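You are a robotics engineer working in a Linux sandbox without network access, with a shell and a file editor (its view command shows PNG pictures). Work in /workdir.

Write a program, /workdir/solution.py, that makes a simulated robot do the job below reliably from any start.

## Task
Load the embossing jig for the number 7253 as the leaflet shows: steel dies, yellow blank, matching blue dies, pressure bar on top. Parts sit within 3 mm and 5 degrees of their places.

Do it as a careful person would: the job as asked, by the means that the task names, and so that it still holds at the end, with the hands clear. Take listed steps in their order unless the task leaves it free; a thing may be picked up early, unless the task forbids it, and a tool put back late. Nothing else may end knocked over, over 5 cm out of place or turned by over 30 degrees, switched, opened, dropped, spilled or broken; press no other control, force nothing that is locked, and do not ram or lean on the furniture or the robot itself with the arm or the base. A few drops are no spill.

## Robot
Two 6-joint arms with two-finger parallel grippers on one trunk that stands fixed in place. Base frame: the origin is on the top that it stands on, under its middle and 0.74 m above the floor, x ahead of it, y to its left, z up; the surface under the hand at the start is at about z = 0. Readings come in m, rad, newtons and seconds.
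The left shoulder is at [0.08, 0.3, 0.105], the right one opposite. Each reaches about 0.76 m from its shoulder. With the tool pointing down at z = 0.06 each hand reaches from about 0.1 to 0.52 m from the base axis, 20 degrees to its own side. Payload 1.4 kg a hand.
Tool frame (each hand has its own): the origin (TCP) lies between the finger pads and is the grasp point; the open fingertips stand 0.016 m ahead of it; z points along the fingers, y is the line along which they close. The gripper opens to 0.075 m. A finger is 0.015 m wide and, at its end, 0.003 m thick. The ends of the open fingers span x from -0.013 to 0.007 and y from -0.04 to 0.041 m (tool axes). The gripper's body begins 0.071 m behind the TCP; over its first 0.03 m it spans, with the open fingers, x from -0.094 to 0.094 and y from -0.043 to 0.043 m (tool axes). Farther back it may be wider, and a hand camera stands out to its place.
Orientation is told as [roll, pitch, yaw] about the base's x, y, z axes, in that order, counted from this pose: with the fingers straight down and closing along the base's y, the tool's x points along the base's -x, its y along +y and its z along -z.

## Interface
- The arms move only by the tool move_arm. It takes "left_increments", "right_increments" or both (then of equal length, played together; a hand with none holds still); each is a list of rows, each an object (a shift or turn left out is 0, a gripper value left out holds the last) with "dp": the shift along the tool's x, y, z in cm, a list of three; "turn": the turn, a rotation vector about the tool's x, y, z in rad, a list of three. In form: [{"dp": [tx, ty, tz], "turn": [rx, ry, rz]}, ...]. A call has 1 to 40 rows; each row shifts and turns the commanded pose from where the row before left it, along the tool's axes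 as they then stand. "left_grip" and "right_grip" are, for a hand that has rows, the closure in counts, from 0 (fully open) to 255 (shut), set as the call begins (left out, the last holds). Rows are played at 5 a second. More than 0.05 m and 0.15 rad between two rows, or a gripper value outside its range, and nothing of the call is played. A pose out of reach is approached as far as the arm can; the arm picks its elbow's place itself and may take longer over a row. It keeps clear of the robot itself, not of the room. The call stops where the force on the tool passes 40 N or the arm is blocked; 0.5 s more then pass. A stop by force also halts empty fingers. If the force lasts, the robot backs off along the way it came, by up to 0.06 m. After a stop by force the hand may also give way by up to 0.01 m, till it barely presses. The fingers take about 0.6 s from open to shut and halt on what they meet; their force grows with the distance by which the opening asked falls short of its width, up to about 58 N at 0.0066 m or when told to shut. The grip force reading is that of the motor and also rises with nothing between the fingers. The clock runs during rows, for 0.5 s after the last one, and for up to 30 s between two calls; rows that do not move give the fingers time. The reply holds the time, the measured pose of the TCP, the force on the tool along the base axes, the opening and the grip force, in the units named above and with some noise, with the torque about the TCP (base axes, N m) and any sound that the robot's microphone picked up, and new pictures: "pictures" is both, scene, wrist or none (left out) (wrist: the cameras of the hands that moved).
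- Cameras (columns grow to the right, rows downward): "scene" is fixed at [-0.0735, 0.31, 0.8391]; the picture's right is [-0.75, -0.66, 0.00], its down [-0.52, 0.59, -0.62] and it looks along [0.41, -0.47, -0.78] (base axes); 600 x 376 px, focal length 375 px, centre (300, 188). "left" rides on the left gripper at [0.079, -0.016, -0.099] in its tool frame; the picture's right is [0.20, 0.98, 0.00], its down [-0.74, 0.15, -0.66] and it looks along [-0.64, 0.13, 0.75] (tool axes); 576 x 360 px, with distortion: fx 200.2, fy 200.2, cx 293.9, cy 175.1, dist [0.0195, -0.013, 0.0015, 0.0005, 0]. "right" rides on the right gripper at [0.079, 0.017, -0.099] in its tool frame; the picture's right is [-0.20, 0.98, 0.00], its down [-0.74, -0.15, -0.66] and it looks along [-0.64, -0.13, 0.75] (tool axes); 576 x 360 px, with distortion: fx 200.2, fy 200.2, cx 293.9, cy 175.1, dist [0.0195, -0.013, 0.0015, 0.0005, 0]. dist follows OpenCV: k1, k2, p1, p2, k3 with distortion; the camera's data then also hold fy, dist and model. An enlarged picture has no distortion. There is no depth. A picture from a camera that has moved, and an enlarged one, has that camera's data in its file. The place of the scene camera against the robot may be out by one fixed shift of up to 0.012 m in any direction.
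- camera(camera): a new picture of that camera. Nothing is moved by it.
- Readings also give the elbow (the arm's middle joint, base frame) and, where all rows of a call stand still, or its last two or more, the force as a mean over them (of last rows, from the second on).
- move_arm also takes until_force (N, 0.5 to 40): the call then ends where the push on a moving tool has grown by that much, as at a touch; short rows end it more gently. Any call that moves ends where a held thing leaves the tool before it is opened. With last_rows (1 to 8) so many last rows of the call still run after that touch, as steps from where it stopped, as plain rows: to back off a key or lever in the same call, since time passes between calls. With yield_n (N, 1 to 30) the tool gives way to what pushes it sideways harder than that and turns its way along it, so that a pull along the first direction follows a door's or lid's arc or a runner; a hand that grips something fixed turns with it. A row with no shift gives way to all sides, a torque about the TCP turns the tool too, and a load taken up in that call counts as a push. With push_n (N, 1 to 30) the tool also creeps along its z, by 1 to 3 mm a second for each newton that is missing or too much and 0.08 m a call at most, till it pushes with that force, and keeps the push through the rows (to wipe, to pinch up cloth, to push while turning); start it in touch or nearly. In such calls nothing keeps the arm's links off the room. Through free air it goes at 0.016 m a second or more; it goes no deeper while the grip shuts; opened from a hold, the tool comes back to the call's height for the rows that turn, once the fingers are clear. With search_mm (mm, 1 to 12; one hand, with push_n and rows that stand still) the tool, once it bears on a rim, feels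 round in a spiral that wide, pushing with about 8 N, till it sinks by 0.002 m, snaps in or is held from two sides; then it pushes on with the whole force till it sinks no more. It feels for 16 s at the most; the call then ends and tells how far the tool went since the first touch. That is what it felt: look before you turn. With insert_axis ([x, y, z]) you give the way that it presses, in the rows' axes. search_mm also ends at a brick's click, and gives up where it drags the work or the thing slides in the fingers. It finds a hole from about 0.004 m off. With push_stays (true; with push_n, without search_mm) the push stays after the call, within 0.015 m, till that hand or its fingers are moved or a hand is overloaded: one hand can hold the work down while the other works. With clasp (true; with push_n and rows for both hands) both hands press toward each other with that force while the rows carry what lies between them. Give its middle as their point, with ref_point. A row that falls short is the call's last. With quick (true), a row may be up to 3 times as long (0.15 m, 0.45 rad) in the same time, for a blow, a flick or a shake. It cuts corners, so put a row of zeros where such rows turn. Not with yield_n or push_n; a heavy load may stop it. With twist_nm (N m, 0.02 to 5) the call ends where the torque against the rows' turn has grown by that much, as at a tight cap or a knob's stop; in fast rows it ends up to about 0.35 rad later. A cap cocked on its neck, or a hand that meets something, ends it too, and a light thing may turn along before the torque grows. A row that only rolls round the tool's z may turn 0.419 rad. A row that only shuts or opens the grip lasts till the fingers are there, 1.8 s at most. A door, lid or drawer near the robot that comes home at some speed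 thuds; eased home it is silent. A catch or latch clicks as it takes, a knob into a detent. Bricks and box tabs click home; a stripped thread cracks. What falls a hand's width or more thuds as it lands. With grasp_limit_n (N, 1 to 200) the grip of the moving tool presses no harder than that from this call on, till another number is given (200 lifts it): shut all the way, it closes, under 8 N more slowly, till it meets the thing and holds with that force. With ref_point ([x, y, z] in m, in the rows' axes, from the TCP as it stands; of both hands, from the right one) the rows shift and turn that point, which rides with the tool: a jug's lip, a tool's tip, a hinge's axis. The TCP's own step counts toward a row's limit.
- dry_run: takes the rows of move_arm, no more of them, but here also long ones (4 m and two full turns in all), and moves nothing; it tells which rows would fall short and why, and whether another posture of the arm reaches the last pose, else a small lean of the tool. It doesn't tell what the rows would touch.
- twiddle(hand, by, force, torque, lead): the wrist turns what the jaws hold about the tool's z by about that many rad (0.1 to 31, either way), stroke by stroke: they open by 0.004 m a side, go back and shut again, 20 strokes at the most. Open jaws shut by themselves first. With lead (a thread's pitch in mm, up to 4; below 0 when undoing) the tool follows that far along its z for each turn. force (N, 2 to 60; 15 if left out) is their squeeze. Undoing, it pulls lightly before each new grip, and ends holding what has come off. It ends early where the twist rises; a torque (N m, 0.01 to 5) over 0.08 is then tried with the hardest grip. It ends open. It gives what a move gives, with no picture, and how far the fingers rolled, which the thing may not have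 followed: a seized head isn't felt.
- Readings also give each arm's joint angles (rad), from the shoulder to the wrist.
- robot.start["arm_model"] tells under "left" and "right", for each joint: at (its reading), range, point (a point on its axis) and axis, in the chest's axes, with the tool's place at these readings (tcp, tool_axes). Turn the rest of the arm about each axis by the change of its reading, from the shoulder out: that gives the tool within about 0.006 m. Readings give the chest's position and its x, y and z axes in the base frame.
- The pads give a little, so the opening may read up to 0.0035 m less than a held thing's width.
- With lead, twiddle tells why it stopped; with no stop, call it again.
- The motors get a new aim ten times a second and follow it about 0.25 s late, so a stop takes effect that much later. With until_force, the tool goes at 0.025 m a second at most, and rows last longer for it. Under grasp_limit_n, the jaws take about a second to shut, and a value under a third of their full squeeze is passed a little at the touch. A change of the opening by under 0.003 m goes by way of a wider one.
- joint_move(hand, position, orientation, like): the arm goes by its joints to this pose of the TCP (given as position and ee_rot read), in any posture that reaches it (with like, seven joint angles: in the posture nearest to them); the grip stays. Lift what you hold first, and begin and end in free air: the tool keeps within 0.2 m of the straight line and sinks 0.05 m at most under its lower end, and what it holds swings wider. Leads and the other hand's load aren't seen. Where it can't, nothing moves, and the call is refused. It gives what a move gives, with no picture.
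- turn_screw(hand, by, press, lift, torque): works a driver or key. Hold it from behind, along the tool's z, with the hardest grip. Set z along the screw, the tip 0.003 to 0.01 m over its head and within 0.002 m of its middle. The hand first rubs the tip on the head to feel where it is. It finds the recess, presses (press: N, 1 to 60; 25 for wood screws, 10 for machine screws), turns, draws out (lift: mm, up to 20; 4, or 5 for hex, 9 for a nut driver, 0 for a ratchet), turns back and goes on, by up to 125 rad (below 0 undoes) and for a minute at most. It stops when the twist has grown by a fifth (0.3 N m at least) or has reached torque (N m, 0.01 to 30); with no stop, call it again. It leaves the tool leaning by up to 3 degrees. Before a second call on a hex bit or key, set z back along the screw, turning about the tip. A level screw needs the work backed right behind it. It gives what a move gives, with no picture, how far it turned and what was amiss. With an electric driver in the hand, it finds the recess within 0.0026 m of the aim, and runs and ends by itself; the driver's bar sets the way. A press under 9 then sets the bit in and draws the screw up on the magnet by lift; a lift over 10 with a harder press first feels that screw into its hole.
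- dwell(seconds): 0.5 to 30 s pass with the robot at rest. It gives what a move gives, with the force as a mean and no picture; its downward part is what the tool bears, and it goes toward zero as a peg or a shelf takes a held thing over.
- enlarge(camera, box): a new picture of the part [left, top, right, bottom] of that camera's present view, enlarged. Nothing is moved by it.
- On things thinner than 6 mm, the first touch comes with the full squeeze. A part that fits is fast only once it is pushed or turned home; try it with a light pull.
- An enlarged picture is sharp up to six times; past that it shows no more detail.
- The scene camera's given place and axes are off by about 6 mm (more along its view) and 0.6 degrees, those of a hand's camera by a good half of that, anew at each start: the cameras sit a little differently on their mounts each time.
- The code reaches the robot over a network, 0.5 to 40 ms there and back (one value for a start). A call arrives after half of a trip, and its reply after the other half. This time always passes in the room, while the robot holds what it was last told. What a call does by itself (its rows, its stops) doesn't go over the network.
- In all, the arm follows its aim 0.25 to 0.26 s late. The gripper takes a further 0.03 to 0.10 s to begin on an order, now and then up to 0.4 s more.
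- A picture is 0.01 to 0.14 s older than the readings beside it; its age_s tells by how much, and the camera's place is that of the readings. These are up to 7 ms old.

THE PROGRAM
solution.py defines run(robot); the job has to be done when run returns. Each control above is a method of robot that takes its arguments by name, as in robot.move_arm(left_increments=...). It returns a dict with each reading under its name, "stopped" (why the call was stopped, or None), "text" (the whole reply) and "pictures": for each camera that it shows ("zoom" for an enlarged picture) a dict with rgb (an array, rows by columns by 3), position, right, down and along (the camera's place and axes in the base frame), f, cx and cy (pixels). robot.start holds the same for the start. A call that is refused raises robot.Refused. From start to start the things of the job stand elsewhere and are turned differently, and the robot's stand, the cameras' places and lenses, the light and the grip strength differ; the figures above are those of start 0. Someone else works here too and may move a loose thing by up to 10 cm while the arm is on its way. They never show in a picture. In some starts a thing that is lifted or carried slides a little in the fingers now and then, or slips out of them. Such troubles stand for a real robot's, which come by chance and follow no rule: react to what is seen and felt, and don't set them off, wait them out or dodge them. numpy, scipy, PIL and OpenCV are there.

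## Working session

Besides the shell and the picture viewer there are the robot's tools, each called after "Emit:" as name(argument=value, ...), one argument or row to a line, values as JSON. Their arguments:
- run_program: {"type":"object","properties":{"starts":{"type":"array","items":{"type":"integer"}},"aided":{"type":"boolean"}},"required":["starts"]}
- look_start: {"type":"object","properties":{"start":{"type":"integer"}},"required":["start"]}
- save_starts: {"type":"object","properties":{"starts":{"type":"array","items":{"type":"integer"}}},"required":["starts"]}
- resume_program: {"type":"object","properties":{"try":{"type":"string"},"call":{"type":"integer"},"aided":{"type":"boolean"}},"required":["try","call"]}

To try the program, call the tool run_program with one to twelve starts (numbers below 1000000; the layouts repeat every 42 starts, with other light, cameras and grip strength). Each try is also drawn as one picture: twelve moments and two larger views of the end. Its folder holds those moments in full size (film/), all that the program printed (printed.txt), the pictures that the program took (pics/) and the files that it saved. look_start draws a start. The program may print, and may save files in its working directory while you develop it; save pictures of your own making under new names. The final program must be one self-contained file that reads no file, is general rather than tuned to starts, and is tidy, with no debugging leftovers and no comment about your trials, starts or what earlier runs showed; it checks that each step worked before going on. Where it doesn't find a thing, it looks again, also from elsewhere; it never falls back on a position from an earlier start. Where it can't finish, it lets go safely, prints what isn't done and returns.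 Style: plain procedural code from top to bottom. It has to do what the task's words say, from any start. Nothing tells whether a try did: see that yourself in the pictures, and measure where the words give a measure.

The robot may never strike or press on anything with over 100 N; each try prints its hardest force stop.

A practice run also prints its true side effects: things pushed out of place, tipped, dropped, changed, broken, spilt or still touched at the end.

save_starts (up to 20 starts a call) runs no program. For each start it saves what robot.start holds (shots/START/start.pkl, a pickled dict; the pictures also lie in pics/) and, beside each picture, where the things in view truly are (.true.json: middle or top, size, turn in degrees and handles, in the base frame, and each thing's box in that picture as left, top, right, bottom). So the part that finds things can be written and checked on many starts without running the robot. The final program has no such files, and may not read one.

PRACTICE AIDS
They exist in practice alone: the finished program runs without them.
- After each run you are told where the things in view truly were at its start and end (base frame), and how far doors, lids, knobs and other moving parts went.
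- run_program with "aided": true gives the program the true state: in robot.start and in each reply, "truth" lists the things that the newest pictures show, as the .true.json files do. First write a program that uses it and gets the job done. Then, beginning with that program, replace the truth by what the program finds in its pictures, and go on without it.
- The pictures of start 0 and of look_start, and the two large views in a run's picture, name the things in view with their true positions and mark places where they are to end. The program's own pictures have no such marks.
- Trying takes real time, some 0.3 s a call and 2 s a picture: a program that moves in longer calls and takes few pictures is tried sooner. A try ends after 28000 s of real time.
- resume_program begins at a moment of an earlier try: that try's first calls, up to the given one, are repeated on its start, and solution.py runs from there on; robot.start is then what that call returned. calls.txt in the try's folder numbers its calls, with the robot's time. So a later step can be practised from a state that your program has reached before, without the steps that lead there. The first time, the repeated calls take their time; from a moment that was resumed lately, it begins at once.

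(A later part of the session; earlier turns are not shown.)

View /workdir/dev/o1.png

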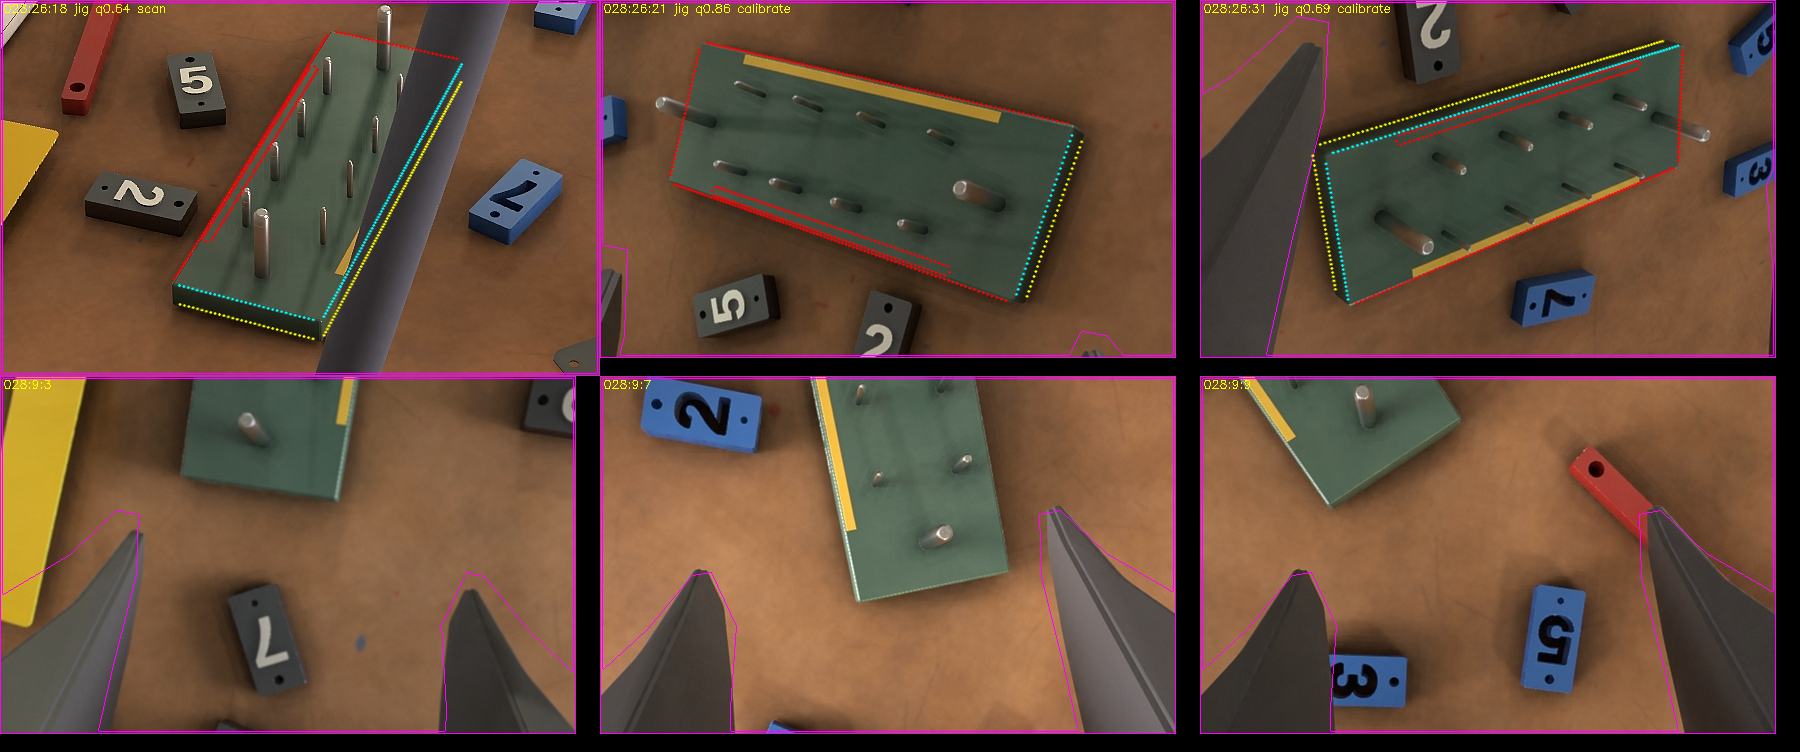

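```bash
cd /workdir/dev; cat src/a_geometry.py src/b_vision.py
```

```text
"""Loads the embossing jig: steel dies, yellow blank, blue dies, pressure bar.

The hand cameras find the things and measure their poses by fitting edge models to the pictures. Each part is
picked up, turned or handed over by way of the table where the arms need that, steered over its pins by sight
and lowered. Lengths are in metres, angles in radians, poses are 4 x 4 matrices in the base frame.
"""
from functools import lru_cache
from itertools import product
from types import SimpleNamespace

import cv2
import numpy as np
from scipy.spatial.transform import Rotation

# ---------------------------------------------------------------- the things
# A thing's frame has its origin under its middle. A part's x runs across it and its y along it, toward the top
# of the digit. The jig's x runs along it and its y away from the yellow stripe.

NUMBER, DIES = '7253', ('steel', 'blue')
ORDER = ['steel ' + d for d in NUMBER] + ['blank'] + ['blue ' + d for d in NUMBER] + ['bar']
SIZE = {'jig': (0.29, 0.1, 0.016), 'steel': (0.032, 0.068, 0.014), 'blue': (0.032, 0.068, 0.014),
        'blank': (0.045, 0.22, 0.001), 'bar': (0.018, 0.26, 0.014)}
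COLOUR = {'jig': 'green', 'steel': 'grey', 'blue': 'blue', 'blank': 'yellow', 'bar': 'red'}
SEAT = {'steel': 0.016, 'blank': 0.032, 'blue': 0.033, 'bar': 0.047}
FEET, BATTEN, RELIEF, PIN_TOP, POST_TOP = 0.005, 0.018, 0.002, 0.045, 0.066
# Holes as (y, radius); pins and posts as (x, y, radius, radius of the tip, top).
HOLES = {'steel': [(0.026, 0.00325), (-0.026, 0.00235)], 'blue': [(0.026, 0.00325), (-0.026, 0.00235)],
         'bar': [(0.117, 0.0055), (-0.117, 0.0055)]}
PINS = [(x, y, radius, tip, PIN_TOP) for x in (-0.075, -0.025, 0.025, 0.075)
        for y, radius, tip in ((0.026, 0.0027, 0.0017), (-0.026, 0.00175, 0.001))]
PINS += [(x, 0.0, 0.00465, 0.0032, POST_TOP) for x in (-0.117, 0.117)]
# Outlines of the digits, anticlockwise, in tenths of a millimetre.
DIGITS = {
    '7': """102,149 -102,149 -102,100 45,100 2,33 -32,-29 -53,-94 -58,-149 3,-149 7,-103 18,-57 30,-25 52,21
            102,102""",
    '2': """-57,138 -73,127 -87,111 -97,88 -100,69 -44,65 -35,86 -24,99 -7,105 10,105 23,101 34,91 39,78 39,55
            32,38 23,26 3,6 -51,-38 -90,-84 -104,-109 -104,-149 103,-149 103,-104 -33,-104 -19,-79 9,-54 62,-11
            86,19 94,34 98,51 97,87 89,109 81,120 65,134 49,142 20,150 -25,148""",
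    '5': """-88,149 -98,-16 -42,-16 -33,-7 -18,1 -9,3 15,1 30,-7 39,-18 46,-38 46,-57 38,-82 26,-94 10,-101
            -11,-102 -32,-95 -41,-86 -50,-68 -106,-73 -101,-95 -93,-110 -76,-128 -47,-143 -17,-150 13,-150
            43,-142 71,-127 88,-109 98,-92 105,-69 106,-28 98,1 85,21 73,32 54,43 26,50 -4,49 -41,34 -36,106
            89,106 89,149""",
    '3': """12,150 -24,147 -56,137 -84,113 -93,98 -99,69 -45,65 -37,86 -25,97 -10,103 3,103 23,98 31,90 38,74
            36,49 22,33 8,27 -31,24 -31,-21 7,-21 32,-31 44,-48 45,-69 39,-86 23,-99 -5,-103 -30,-94 -42,-80
            -48,-63 -105,-67 -102,-85 -93,-106 -84,-119 -63,-136 -37,-146 -19,-150 29,-148 59,-139 76,-128
            89,-115 103,-80 104,-59 101,-41 88,-19 76,-9 44,5 76,23 87,36 96,63 96,83 84,115 67,132 45,143"""}
DIGITS = {d: np.array([p.split(',') for p in text.split()], float) / 1e4 for d, text in DIGITS.items()}

# ---------------------------------------------------------------- the arms
# Joints: turn of the base, shoulder, elbow, wrist pitch, wrist side tilt, roll.

HANDS = ('left', 'right')
SIDE = {'left': 1, 'right': -1}
BASE = {hand: np.array([0.06, 0.3 * SIDE[hand], 0.105]) for hand in HANDS}
SHOULDER, UPPER_ARM, FOREARM, KINK, WRIST = 0.02, 0.264, np.hypot(0.245, 0.06), np.arctan2(0.06, 0.245), 0.074
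TOOL = np.array([0.044, 0.0, 0.1663])
LIMITS = np.array([[-2.58, 2.58], [-1.536, 2.059], [KINK + 0.15, 3.054], [-1.536, 1.536], [-1.535, 1.535],
                   [-2.059, 2.059]])
DOWN = np.diag([-1.0, 1.0, -1.0])
FRICTION = np.radians([0.08, 0.42, 0.45, 0.17, 0.14, 0.15])
OPEN = 0.075


def rotation(vector):
    return cv2.Rodrigues(np.asarray(vector, float).reshape(3, 1))[0]


def turn_of(matrix):
    return Rotation.from_matrix(matrix[:3, :3]).as_rotvec()


def rx(angle):
    return rotation([angle, 0, 0])


def ry(angle):
    return rotation([0, angle, 0])


def rz(angle):
    return rotation([0, 0, angle])


def pose(axes=np.eye(3), place=(0, 0, 0)):
    result = np.eye(4)
    result[:3, :3], result[:3, 3] = axes, place
    return result


def inverse(frame):
    return pose(frame[:3, :3].T, -frame[:3, :3].T @ frame[:3, 3])


def apply(frame, points):
    return np.asarray(points, float) @ frame[:3, :3].T + frame[:3, 3]


def shifted(frame, shift):
    return pose(frame[:3, :3], frame[:3, 3] + shift)


def raised(frame, height):
    return shifted(frame, [0, 0, height])


def distance(a, b):
    return np.linalg.norm(a[:3, 3] - b[:3, 3])


def yaw_of(frame):
    return np.arctan2(frame[1, 0], frame[0, 0])


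def tilt_of(frame):
    return np.arccos(np.clip(frame[2, 2], -1, 1))


def lying(x, y, z, yaw):
    return pose(rz(yaw), [x, y, z])


def wrap(angle):
    return (angle + np.pi) % (2 * np.pi) - np.pi


def unit(vectors):
    return vectors / (np.linalg.norm(vectors, axis=-1, keepdims=True) + 1e-12)


def ramp(value, zero, one):
    return np.clip((value - zero) / (one - zero), 0, 1)


def kind_of(name):
    return name.split()[0]


def corners(name, margin=0.0):
    width, length, height = SIZE[kind_of(name)]
    return np.array(list(product((-width / 2 - margin, width / 2 + margin),
                                 (-length / 2 - margin, length / 2 + margin), (0, height))))


def middle_of(name):
    return pose(place=[0, 0, SIZE[kind_of(name)][2] / 2])


def flips(name, frame):
    """The four poses of a part that fill the same box."""
    return [frame @ middle_of(name) @ pose(np.diag(signs)) @ inverse(middle_of(name))
            for signs in ((1, 1, 1), (-1, -1, 1), (1, -1, -1), (-1, 1, -1))]


def face_up(frame):
    """Which face of a thing at this pose is uppermost: 1, 2, 3 for its x, y, z, below zero for the opposite ones."""
    axis = int(abs(frame[2, :3]).argmax())
    return (axis + 1) * int(np.sign(frame[2, axis]))


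@lru_cache(None)
def stance(name, face):
    """A frame like a thing's own, and its size in it, for the thing standing with this face up."""
    size, up = np.array(SIZE[kind_of(name)]), np.eye(3)[abs(face) - 1] * np.sign(face)
    across = np.eye(3)[0 if abs(face) == 3 else 2]
    axes = np.c_[across, np.cross(up, across), up]
    return pose(axes, middle_of(name)[:3, 3] - up * size[abs(face) - 1] / 2), abs(size @ axes)


def foot_of(name, frame):
    return frame @ stance(name, face_up(frame))[0]


def settled(name, frame, z):
    """The pose at which a thing stands level, at height z, on the face that is lowest now."""
    foot = foot_of(name, frame)
    return lying(*foot[:2, 3], z, yaw_of(foot)) @ inverse(foot) @ frame


def slots(name):
    """The poses in the jig's frame that are right for a part."""
    kind = kind_of(name)
    if kind in DIES:
        return [lying(0.05 * (NUMBER.index(name[-1]) - 1.5), 0, SEAT[kind], 0)]
    return [lying(0, -0.0004 if kind == 'blank' else 0, SEAT[kind], yaw) for yaw in (np.pi / 2, -np.pi / 2)]


def forward(hand, joints):
    base, shoulder, elbow, wrist, side, roll = joints
    forearm, pitch = shoulder + elbow - KINK, shoulder + elbow + wrist - np.pi
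    out = SHOULDER + UPPER_ARM * np.sin(shoulder) + FOREARM * np.sin(forearm) - WRIST * np.sin(pitch)
    up = UPPER_ARM * np.cos(shoulder) + FOREARM * np.cos(forearm) - WRIST * np.cos(pitch)
    axes = rz(base) @ ry(pitch) @ rx(side) @ rz(roll) @ DOWN
    return pose(axes, BASE[hand] + [out * np.cos(base), out * np.sin(base), up] + axes @ TOOL)


def joints_for(hand, tool):
    """The joints for a tool pose; beyond its reach the arm is stretched toward it."""
    wrist = tool[:3, 3] - tool[:3, :3] @ TOOL - BASE[hand]
    base = np.arctan2(wrist[1], wrist[0])
    axes = rz(-base) @ tool[:3, :3] @ DOWN
    side, pitch = -np.arcsin(np.clip(axes[1, 2], -1, 1)), np.arctan2(axes[0, 2], axes[2, 2])
    out, up = np.hypot(wrist[0], wrist[1]) - SHOULDER + WRIST * np.sin(pitch), wrist[2] + WRIST * np.cos(pitch)
    bend = np.arccos(np.clip((out ** 2 + up ** 2 - UPPER_ARM ** 2 - FOREARM ** 2) / (2 * UPPER_ARM * FOREARM), -1, 1))
    shoulder = np.arctan2(out, up) - np.arctan2(FOREARM * np.sin(bend), UPPER_ARM + FOREARM * np.cos(bend))
    return np.array([base, shoulder, bend + KINK, np.pi + pitch - shoulder - bend - KINK, side,
                     np.arctan2(axes[1, 0], axes[1, 1])])


# ---------------------------------------------------------------- pictures

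def picture_pose(picture):
    u, _, vt = np.linalg.svd(np.array([picture['right'], picture['down'], picture['along']], float).T)
    return pose(u @ vt, picture['position'])


def make_view(picture, camera_pose, cast):
    """A picture with its camera and a map for each colour; the table sets the white balance, kept in cast."""
    rgb = picture['rgb'].astype(np.float32)
    log = np.log(cv2.GaussianBlur(rgb, (0, 0), 0.7) + 6)
    u, v, light = log[..., 0] - log[..., 1], log[..., 2] - log[..., 1], log.mean(2)
    wood = (u > 0.15) & (u < 0.6) & (v < -0.15) & (v > -0.65) & (log[..., 1] > 3.6)
    if wood.mean() > 0.3:
        cast[:] = np.clip([np.median(u[wood]) - 0.33, np.median(v[wood]) + 0.38], -0.1, 0.1)
    u, v = u - cast[0], v - cast[1]
    light = light - (np.median(light[wood]) if wood.mean() > 0.08 else np.log(100))
    neutral = ramp(np.maximum(abs(u - 0.02), abs(v + 0.03)), 0.22, 0.13)
    maps = {'green': ramp(-u - v, 0.1, 0.24) * ramp(u, 0.14, 0.02) * ramp(v, -0.7, -0.55),
            'yellow': ramp(v, -0.6, -0.85) * ramp(u, 0.5, 0.38) * ramp(light, -0.35, -0.1),
            'red': ramp(u + 0.85 * v, 0.18, 0.4) * ramp(u, 0.3, 0.45),
            'blue': ramp(v - u, 0.25, 0.55),
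            'grey': neutral * ramp(light, 0.5, 0.25),
            'white': neutral * ramp(light, 0.15, 0.45),
            'table': ramp(u, 0.14, 0.22) * ramp(v, -0.14, -0.24) * ramp(v, -0.8, -0.65) * ramp(u + 0.85 * v, 0.3, 0.18)}
    return SimpleNamespace(rgb=rgb, maps={name: m.astype(np.float32) for name, m in maps.items()}, pose=camera_pose,
                           f=picture['f'], centre=np.array([picture['cx'], picture['cy']]),
                           clear=np.ones(rgb.shape[:2], np.float32))


def project(view, points):
    local = (np.asarray(points) - view.pose[:3, 3]) @ view.pose[:3, :3]
    return view.f * local[..., :2] / np.maximum(local[..., 2:], 1e-3) + view.centre


def sample(image, pixels):
    at = np.clip(pixels - 0.5, -1e4, 1e4).astype(np.float32)
    return cv2.remap(image, at[..., 0], at[..., 1], cv2.INTER_LINEAR)


def cover(view, points):
    """Marks what a convex body hides in the picture."""
    local = (points - view.pose[:3, 3]) @ view.pose[:3, :3]
    pixels = np.clip(project(view, points[local[:, 2] > 0.005]), -2e4, 2e4).astype(np.int32)
    if len(pixels) > 2:
        cv2.fillConvexPoly(view.clear, cv2.convexHull(pixels), 0)


def cover_hand(view, tool, opening):
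    """Marks what the fingers and the gripper's body hide. A finger's front edge stands back from its pad."""
    sections = [(0.0165, -0.009, 0.0075, 0.0045, 0), (-0.005, -0.016, 0.010, 0.008, 0),
                (-0.052, -0.04, 0.015, 0.026, 0.003), (-0.078, -0.09, 0.015, 0.026, 0.0035)]
    for side, pair in product((-1, 1), zip(sections, sections[1:])):
        cover(view, apply(tool, [(x, side * (opening / 2 + y), z) for z, back, front, thick, recess in pair
                                 for x, y in ((back, 0), (back, thick), (front, recess), (front, thick))]))
    cover(view, apply(tool, list(product((-0.09, 0.02), (-0.05, 0.05), (-0.073, -0.16)))))


# ---------------------------------------------------------------- edge models and their fit

def trace(polygon, z, step, trim=0.0):
    """Points along an anticlockwise polygon, with their outward normals."""
    points, normals = [], []
    for a, b in zip(polygon, np.roll(polygon, -1, 0)):
        length, along = np.linalg.norm(b - a) - 2 * trim, unit(b - a)
        count = max(1, round(length / step))
        for s in trim + (np.arange(count) + 0.5) / count * length:
            points.append([*(a + along * s), z])
            normals.append([along[1], -along[0], 0])
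    return np.array(points), np.array(normals)


def rectangle(width, length):
    return np.array([(-1, -1), (1, -1), (1, 1), (-1, 1)]) * [width / 2, length / 2]


@lru_cache(None)
def outlines(name, face):
    """The edges of the face that is up, in the frame of that stance, and the markings on the thing's own top."""
    kind = kind_of(name)
    (width, length, tall), height = stance(name, face)[1], SIZE[kind][2]
    lines = {'top': trace(rectangle(width, length), tall, 0.002 if kind in DIES else 0.003, min(0.004, width / 4))}
    if kind == 'jig':
        lines['stripe'] = trace(rectangle(0.2, 0.006) + [0, -0.045], height, 0.003, 0.001)
    if kind in HOLES:
        ring = np.array([[np.cos(a), np.sin(a), 0] for a in np.arange(20) * np.pi / 10])
        lines['holes'] = (np.vstack([[0, y, height] + radius * ring for y, radius in HOLES[kind]]),
                          np.vstack([-ring, -ring]))
    if kind == 'steel':
        lines['digit'] = trace(DIGITS[name[-1]], height + RELIEF, 0.0015)
    if kind == 'blue':
        points, normals = trace(DIGITS[name[-1]], height, 0.0015, 0.0002)
        lines['digit'] = (points + 0.00095 * normals, -normals)
    return lines


def flat_edge(points, normals, colour, rule):
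    return points, np.cross([0, 0, 1], normals), normals, colour, rule


def body_edges(name, face, eye):
    """The outline of a thing's body, and the creases within it, for an eye in the frame of its stance."""
    colour, rounding = COLOUR[kind_of(name)], 0.0012 if name == 'jig' else 0.0
    points, normals = outlines(name, face)['top']
    ahead, tangents = ((eye - points) * normals).sum(1), np.cross([0, 0, 1], normals)
    near, rim = ahead > 0, points - rounding * (normals + [0, 0, 1])
    rim[near, 2] = 0.6 * rounding
    out = unit(np.cross(tangents, rim - eye))
    out *= np.sign((out * (normals + np.outer(np.where(near, -1, 1), [0, 0, 1]))).sum(1))[:, None]
    rim += rounding * out
    apart = ahead * points[:, 2] > 0.002 * np.linalg.norm(eye - points, axis=1)
    found = [(rim[part], tangents[part], out[part], colour, rule) for part, rule in ((~near, 'rim'), (near, 'foot'))]
    found.append(flat_edge((points - 0.3 * rounding * (normals + [0, 0, 1]))[apart], normals[apart], colour, 'crease'))
    width, length, tall = stance(name, face)[1]
    for corner in rectangle(width, length) if abs(face) < 3 else []:
        if np.prod((eye[:2] - corner) * corner) < 0:
            upright = np.array([[*corner, z] for z in np.arange(0.003, tall - 0.002, 0.001)])
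            out = unit(np.cross([0, 0, 1], upright - eye))
            found.append((upright, 0 * out + [0, 0, 1], out * np.sign(out[0, :2] @ np.sign(corner)), colour, 'foot'))
< truncated lines 329-379 >
...likely, 0.4)
    steps, contrast = steps[8:-8], slope / (light[:, 8:-8] + 20)
    peak = np.zeros(slope.shape, bool)
    peak[:, 1:-1] = (slope[:, 1:-1] >= slope[:, :-2]) & (slope[:, 1:-1] > slope[:, 2:]) & (contrast[:, 1:-1] > 0.03)
    score = peak * likely * np.sqrt(np.minimum(contrast, 0.5)) * np.exp(-0.7 * (steps / reach) ** 2)
    row, best = np.arange(len(score)), np.clip(score.argmax(1), 2, len(steps) - 3)
    hump = np.stack([slope[row, best + d] for d in range(-2, 3)], 1)
    hump = np.maximum(hump - 0.5 * hump[:, 2:3], 0) + 1e-9
    sure = (score[row, best] > 0) * likely[row, best] * ramp(contrast[row, best], 0.02, 0.12)
    return steps[best] + 0.5 * hump @ np.arange(-2, 3) / hump.sum(1), sure


def visible(view, points, screens):
    seen = sample(view.clear, project(view, points)[None])[0] > 0.99
    for name, frame in screens.items():
        if name != 'jig' and seen.any():
            seen &= ~hidden(points, view.pose[:3, 3], name, frame)
    return seen


def slopes_at(view, points, across, frame):
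    """How far points of a thing move along these directions of the picture as it is shifted and turned."""
    local = (points - view.pose[:3, 3]) @ view.pose[:3, :3]
    shift = np.c_[across, -(across * local[:, :2]).sum(1) / local[:, 2]] * view.f / local[:, 2:] @ view.pose[:3, :3].T
    return np.c_[shift, np.cross(points - frame[:3, 3], shift)]


def pin_rows(view, frame, reach, screens):
    """Rows like those of the edges, for the bright tops of the jig's pins and posts."""
    eye, rows = apply(inverse(frame), view.pose[:3, 3]), [np.zeros((0, 9))]
    for x, y, radius, tip, top in PINS:
        centre, slant = apply(frame, [[x, y, top]]), (eye[:2] - [x, y]) / (eye[2] - top)
        scale, step = view.f / np.linalg.norm(centre - view.pose[:3, 3]), radius / 6
        if np.linalg.norm(slant) > 1.8 or radius * scale < 2.5 or not visible(view, centre, screens)[0]:
            continue
        span, cell = min(max(reach / scale, 0.0015), 0.012), ground((0, 0), (12 * step,) * 2, step, 0)[..., :2]
        shaft = np.min([np.linalg.norm(cell - slant * depth, axis=2) for depth in np.arange(1, 8) * radius], 0) - radius
        cap = np.linalg.norm(cell, axis=2) - tip
        ring = (np.minimum(shaft, cap) > step) & (cap < 5 * step) & (cell @ unit(slant) < tip)
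        grid = apply(frame, ground((x, y), (span + 12 * step,) * 2, step, top))
        match = cv2.matchTemplate(np.log(sample(view.rgb, project(view, grid)).min(2) + 20),
                                  np.float32((cap < 0) / (cap < 0).sum() - ring / ring.sum()), cv2.TM_CCORR)
        grid = grid[12:-12, 12:-12]
        score = match * np.exp(-0.3 * (np.linalg.norm(grid - centre, axis=2) / span) ** 2)
        peak = np.maximum(score - 0.9 * score.max(), 0) + 1e-9
        offset = project(view, np.tensordot(peak, grid, 2) / peak.sum()) - project(view, centre[0])
        loose = max(1, 0.0012 * scale / reach)
        rows.append(np.c_[slopes_at(view, centre[[0, 0]], np.eye(2), frame) / loose / 2, offset / loose / 2,
                          [ramp(match.max(), 0.1, 0.35)] * 2, [20, 20]])
    return np.vstack(rows)


def edge_rows(view, name, frame, reach, riders, screens, pinned):
    """For each visible edge point: how a motion of the thing shifts it in the picture, its offset, its weight."""
    pieces = {name: frame, **{part: frame @ seat for part, seat in riders.items()}}
    rows = [pin_rows(view, frame, reach, {**pieces, **screens}) if name == 'jig' else np.zeros((0, 9))]
    for piece, where in pieces.items():
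        others = {other: there for other, there in {**pieces, **screens}.items() if other != piece}
        for points, tangents, normals, colour, rule in edges(piece, where, view.pose[:3, 3], pinned or piece != name):
            seen = visible(view, apply(where, points), others) if len(points) else []
            if not any(seen):
                continue
            world, axes = apply(where, points[seen]), where[:3, :3].T
            pixels = project(view, world)
            along = unit(project(view, world + 1e-4 * tangents[seen] @ axes) - pixels)
            across = np.c_[along[:, 1], -along[:, 0]]
            across *= np.sign(((project(view, world + 1e-4 * normals[seen] @ axes) - pixels) * across).sum(1))[:, None]
            rows.append(np.c_[slopes_at(view, world, across, frame), np.transpose(seek(view, pixels, across, colour, rule, reach)),
                              np.full(len(world), 0.5 if rule == 'foot' or (rule, piece) == ('crease', 'jig') else 1)])
    return np.vstack(rows)


def fit(views, name, guess, spread, doubt, riders={}, screens={}, pinned=False):
    """The pose near the guess at which a thing's edges lie on those in the pictures.

    spread is how far it may be shifted along and turned about the guess's axes, doubt how far its edges may be.
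    riders are parts that sit on the thing (in its frame), screens are parts that may hide it. A pinned part
    has pins in its holes.
    """
    frame, axes = guess.copy(), np.kron(np.eye(2), guess[:3, :3])
    prior = axes @ np.diag(1 / np.square(spread)) @ axes.T
    scales = [view.f / np.linalg.norm(view.pose[:3, 3] - guess[:3, 3]) for view in views]
    for level in doubt * 0.65 ** np.arange(int(np.log(doubt * max(scales) / 2) / np.log(1 / 0.65)) + 3):
        reaches = [np.clip(level * scale, 2, 40) for scale in scales]
        blocks = [edge_rows(view, name, frame, reach, riders, screens, pinned) for view, reach in zip(views, reaches)]
        rows, reach = np.vstack(blocks), np.repeat(reaches, [len(block) for block in blocks])
        if len(rows) < 30:
            return SimpleNamespace(pose=guess, quality=0.0)
        slopes, offsets, sure, worth = rows[:, :6], *rows[:, 6:].T
        done, step = np.r_[frame[:3, 3] - guess[:3, 3], turn_of(frame[:3, :3] @ guess[:3, :3].T)], np.zeros(6)
        for width in (0.6, 0.4, 0.3, 0.2, 0.2):
            weight = sure * worth / (1 + ((offsets - slopes @ step) / (width * reach)) ** 2) ** 2 * 4 / reach ** 2
            information = slopes.T @ (slopes * weight[:, None])
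            step = np.linalg.solve(information + prior, slopes.T @ (weight * offsets) - prior @ done)
        frame = pose(rotation(step[3:]) @ frame[:3, :3], frame[:3, 3] + step[:3])
    good = (sure > 0.2) & (abs(offsets - slopes @ step) < 1)
    return SimpleNamespace(pose=frame, quality=np.average(good, weights=np.minimum(worth, 8)), count=good.sum(),
                           error=np.linalg.inv(information + np.eye(6)))


# ---------------------------------------------------------------- finding things in a picture

def ground(centre, half, step, z):
    """A grid of points on a level plane; its rows run along y and its columns along x."""
    x, y = (c + np.arange(-round(h / step), round(h / step) + 1) * step for c, h in zip(centre, half))
    return np.dstack([*np.meshgrid(x, y), np.full((len(y), len(x)), z)])


def disc(diameter):
    return cv2.getStructuringElement(cv2.MORPH_ELLIPSE, (diameter | 1,) * 2)


def overhead(view, image, grid):
    """An image of the view as it lies on the grid, without what is hidden or seen too flat."""
    rays = grid - view.pose[:3, 3]
    steep = -rays[..., 2] > 0.3 * np.linalg.norm(rays, axis=2)
    return sample(image * view.clear, project(view, grid)) * steep


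def long_guesses(view, name, z):
    """Poses of the patches that have the colour and the size of the jig, the blank or the bar."""
    grid = ground((0.4, 0), (0.6, 1.0), 0.002, z + SIZE[name][2] / 2)
    patch = (overhead(view, view.maps[COLOUR[name]], grid) > 0.5).astype(np.uint8)
    patch = cv2.morphologyEx(patch, cv2.MORPH_CLOSE, disc(9))
    guesses, (short, long) = [], sorted(SIZE[name][:2])
    for contour in cv2.findContours(patch, cv2.RETR_EXTERNAL, cv2.CHAIN_APPROX_SIMPLE)[0]:
        (x, y), (a, b), angle = cv2.minAreaRect(grid[contour[:, 0, 1], contour[:, 0, 0], :2].astype(np.float32))
        if 0.8 < max(a, b) / long < 1.3 and 0.7 * short < min(a, b) < 1.25 * short + 0.025:
            yaw = np.radians(angle) + (0 if (a > b) == (name == 'jig') else np.pi / 2)
            guesses += [lying(x, y, z, yaw + flip) for flip in ((0, np.pi) if name == 'jig' else (0,))]
    return guesses


def turned_patch(polygon, degrees, step, half):
    """A picture, 2 * half + 1 pixels wide, of a polygon turned about its middle."""
    points = polygon @ rz(np.radians(degrees))[:2, :2].T / step + half
    return cv2.fillPoly(np.zeros((2 * half + 1,) * 2, np.float32), [np.round(points * 16).astype(np.int32)], 1.0, shift=4)


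def die_spots(view, kind):
    """Places within the arms' reach where a patch of a die's size and colour lies on the bare table."""
    grid, maps = ground((0.42, 0), (0.42, 1.05), 0.003, 0.012), view.maps
    shade = np.minimum(maps['grey'] + maps['white'], 1) if kind == 'steel' else maps['blue']
    body, table, score = overhead(view, shade, grid), overhead(view, maps['table'], grid), 0
    for degrees in range(0, 180, 15):
        top, gap, wide = (turned_patch(rectangle(0.026 + more, 0.06 + more), degrees, 0.003, 20)
                          for more in (0, 0.024, 0.04))
        around = cv2.filter2D(table, -1, (wide - gap) / (wide - gap).sum())
        score = np.maximum(score, cv2.filter2D(body, -1, top / top.sum()) * ramp(around, 0.5, 0.85))
    score *= np.min([np.linalg.norm(grid[..., :2] - base[:2], axis=2) for base in BASE.values()], 0) < 0.8
    score, spots = score * (score >= cv2.dilate(score, disc(13))), []
    while score.max() > 0.35 and len(spots) < 6:
        spots.append(grid.reshape(-1, 3)[score.argmax()] * [1, 1, 0])
        score *= np.linalg.norm(grid - spots[-1], axis=2) > 0.04
    return spots


def pattern_size(kind):
    """The size of a pixel of a thing's pattern, and how many of them lie on each side of its middle."""
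    step = 0.001 if kind in DIES else 0.002
    return step, round(np.hypot(*SIZE[kind][:2]) / 2 / step) + 6


@lru_cache(None)
def pattern(name, face, degrees):
    """A picture of the face that is up: high on the body, low around it and on a die's digit."""
    kind = kind_of(name)
    (step, half), (width, length, _) = pattern_size(kind), stance(name, face)[1]
    top, mask = (turned_patch(rectangle(width + more, length + more), degrees, step, half) for more in (-step, 12 * step))
    if (kind, face) in (('steel', 3), ('blue', 3), ('blue', -3)):
        digit = DIGITS[name[-1]] * [1, np.sign(face)]
        top -= turned_patch(digit, degrees, step, half) * (2 if kind == 'steel' else 1.5)
    top = cv2.GaussianBlur(top, (0, 0), 1.0)
    top = (top - top[mask > 0].mean()) * mask
    return top / np.linalg.norm(top)


def best_match(view, names, guess, reach, turns, others={}):
    """(score, name, pose) for the name, shift and turn (in degrees) of the guess that match the picture best.

    others are known parts of the same colour; they count for less.
    """
    kind, eye, face = kind_of(names[0]), view.pose[:3, 3], face_up(guess)
    (step, half), (foot, size) = pattern_size(kind), stance(names[0], face)
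    grid = ground((0, 0), (reach + half * step,) * 2, step, size[2] + (kind == 'steel') * RELIEF / 2)
    world, grid = apply(guess @ foot, grid), grid[half:-half, half:-half, :2]
    body = overhead(view, view.maps[COLOUR[kind]], world)
    if kind == 'blue':
        blue = overhead(view, view.rgb[..., 2], world)
        top = np.percentile(blue[body > 0.5], 70) if (body > 0.5).any() else 255
        body = body * ramp(blue, 0.4 * top + 1, 0.9 * top + 2)
    else:
        body = body - overhead(view, view.maps['white' if kind == 'steel' else 'table'], world)
    for other, frame in others.items():
        body[hidden(2 * world.reshape(-1, 3) - eye, eye, other, frame).reshape(body.shape)] *= 0.4
    ranked, near = [], 1 - 1.5 * np.linalg.norm(grid, axis=2)
    for name, degrees in product(names, turns):
        match = near * cv2.matchTemplate(body.astype(np.float32), pattern(name, face, degrees), cv2.TM_CCORR)
        ranked.append((match.max(), name, degrees, *grid.reshape(-1, 2)[match.argmax()]))
    score, name, degrees, x, y = max(ranked)
    return score, name, guess @ foot @ lying(x, y, 0, np.radians(degrees)) @ inverse(foot)


@lru_cache(None)
def marking(name):
    """A grid on a die's top and how light the die is there: a bright digit, or a dark digit and dark holes."""
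    blue = kind_of(name) == 'blue'
    grid = ground((0, 0), (0.013, 0.031 if blue else 0.018), 0.0005, 0.014 if blue else 0.0155)
    shape = cv2.fillPoly(np.zeros(grid.shape[:2], np.float32),
                         [np.round((DIGITS[name[-1]] - grid[0, 0, :2]) * 2000).astype(np.int32)], 1.0)
    if blue:
        shape = -cv2.dilate(shape, disc(5))
        for y, radius in HOLES['blue']:
            shape[np.linalg.norm(grid[..., :2] - [0, y], axis=2) < radius] = -1
    return grid, cv2.GaussianBlur(shape, (0, 0), 1.5)


def read_digit(view, kind, frame):
    """(agreement, name, pose) for the digit that a die shows, and the way round at which the die then lies."""
    readings = [(0.0, kind, frame)]
    for digit, turned in product(NUMBER, flips(kind, frame)):
        grid, shape = marking(f'{kind} {digit}')
        side = facing(kind, apply(inverse(turned), view.pose[:3, 3]))
        pixels = project(view, apply(turned, grid * [1, 1, side > 0]))
        seen = sample(view.clear, pixels) > 0.99
        if seen.mean() > 0.6 and (side > 0 or (side, kind) == (-1, 'blue')):
            channel = 2 if kind == 'blue' or face_up(turned) == 3 else 0
            light, shape = sample(view.rgb[..., channel], pixels)[seen], shape[seen]
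            readings.append((unit(light - light.mean()) @ unit(shape - shape.mean()), f'{kind} {digit}', turned))
    return max(readings, key=lambda reading: reading[0])


def fingertip(view, point):
    """The direction, in the camera's axes, of a fingertip that shows against the table near this point."""
    size = int(0.016 * view.f / np.linalg.norm(point - view.pose[:3, 3]))
    left, top = np.maximum(project(view, point) - size, 0).astype(int)
    window = np.s_[top:top + 2 * size, left:left + 2 * size]
    table, warmth = view.maps['table'][window] > 0.5, view.rgb[window][..., 0] - view.rgb[window][..., 2]
    if table.mean() < 0.4:
        return None
    cool = cv2.resize(warmth, None, fx=4, fy=4, interpolation=cv2.INTER_CUBIC) < 0.55 * np.median(warmth[table])
    labels = cv2.connectedComponents(cool.astype(np.uint8))[1]
    rows, columns = np.nonzero(labels == 1 + np.bincount(labels[-1], minlength=2)[1:].argmax())
    millimetre = size / 4
    widths = [np.sum(rows == rows.min(initial=10000) + int(depth * millimetre)) / millimetre for depth in (1, 4, 7)]
    if not (1.5 < widths[0] < 4 and 3 < widths[1] < 8 and 5 < widths[2] < 12):
        return None
    pixel = [left + (columns[rows < rows.min() + 1.3 * millimetre].mean() + 0.5) / 4, top + rows.min() / 4]
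    return unit(np.r_[(pixel - view.centre) / view.f, 1])
```

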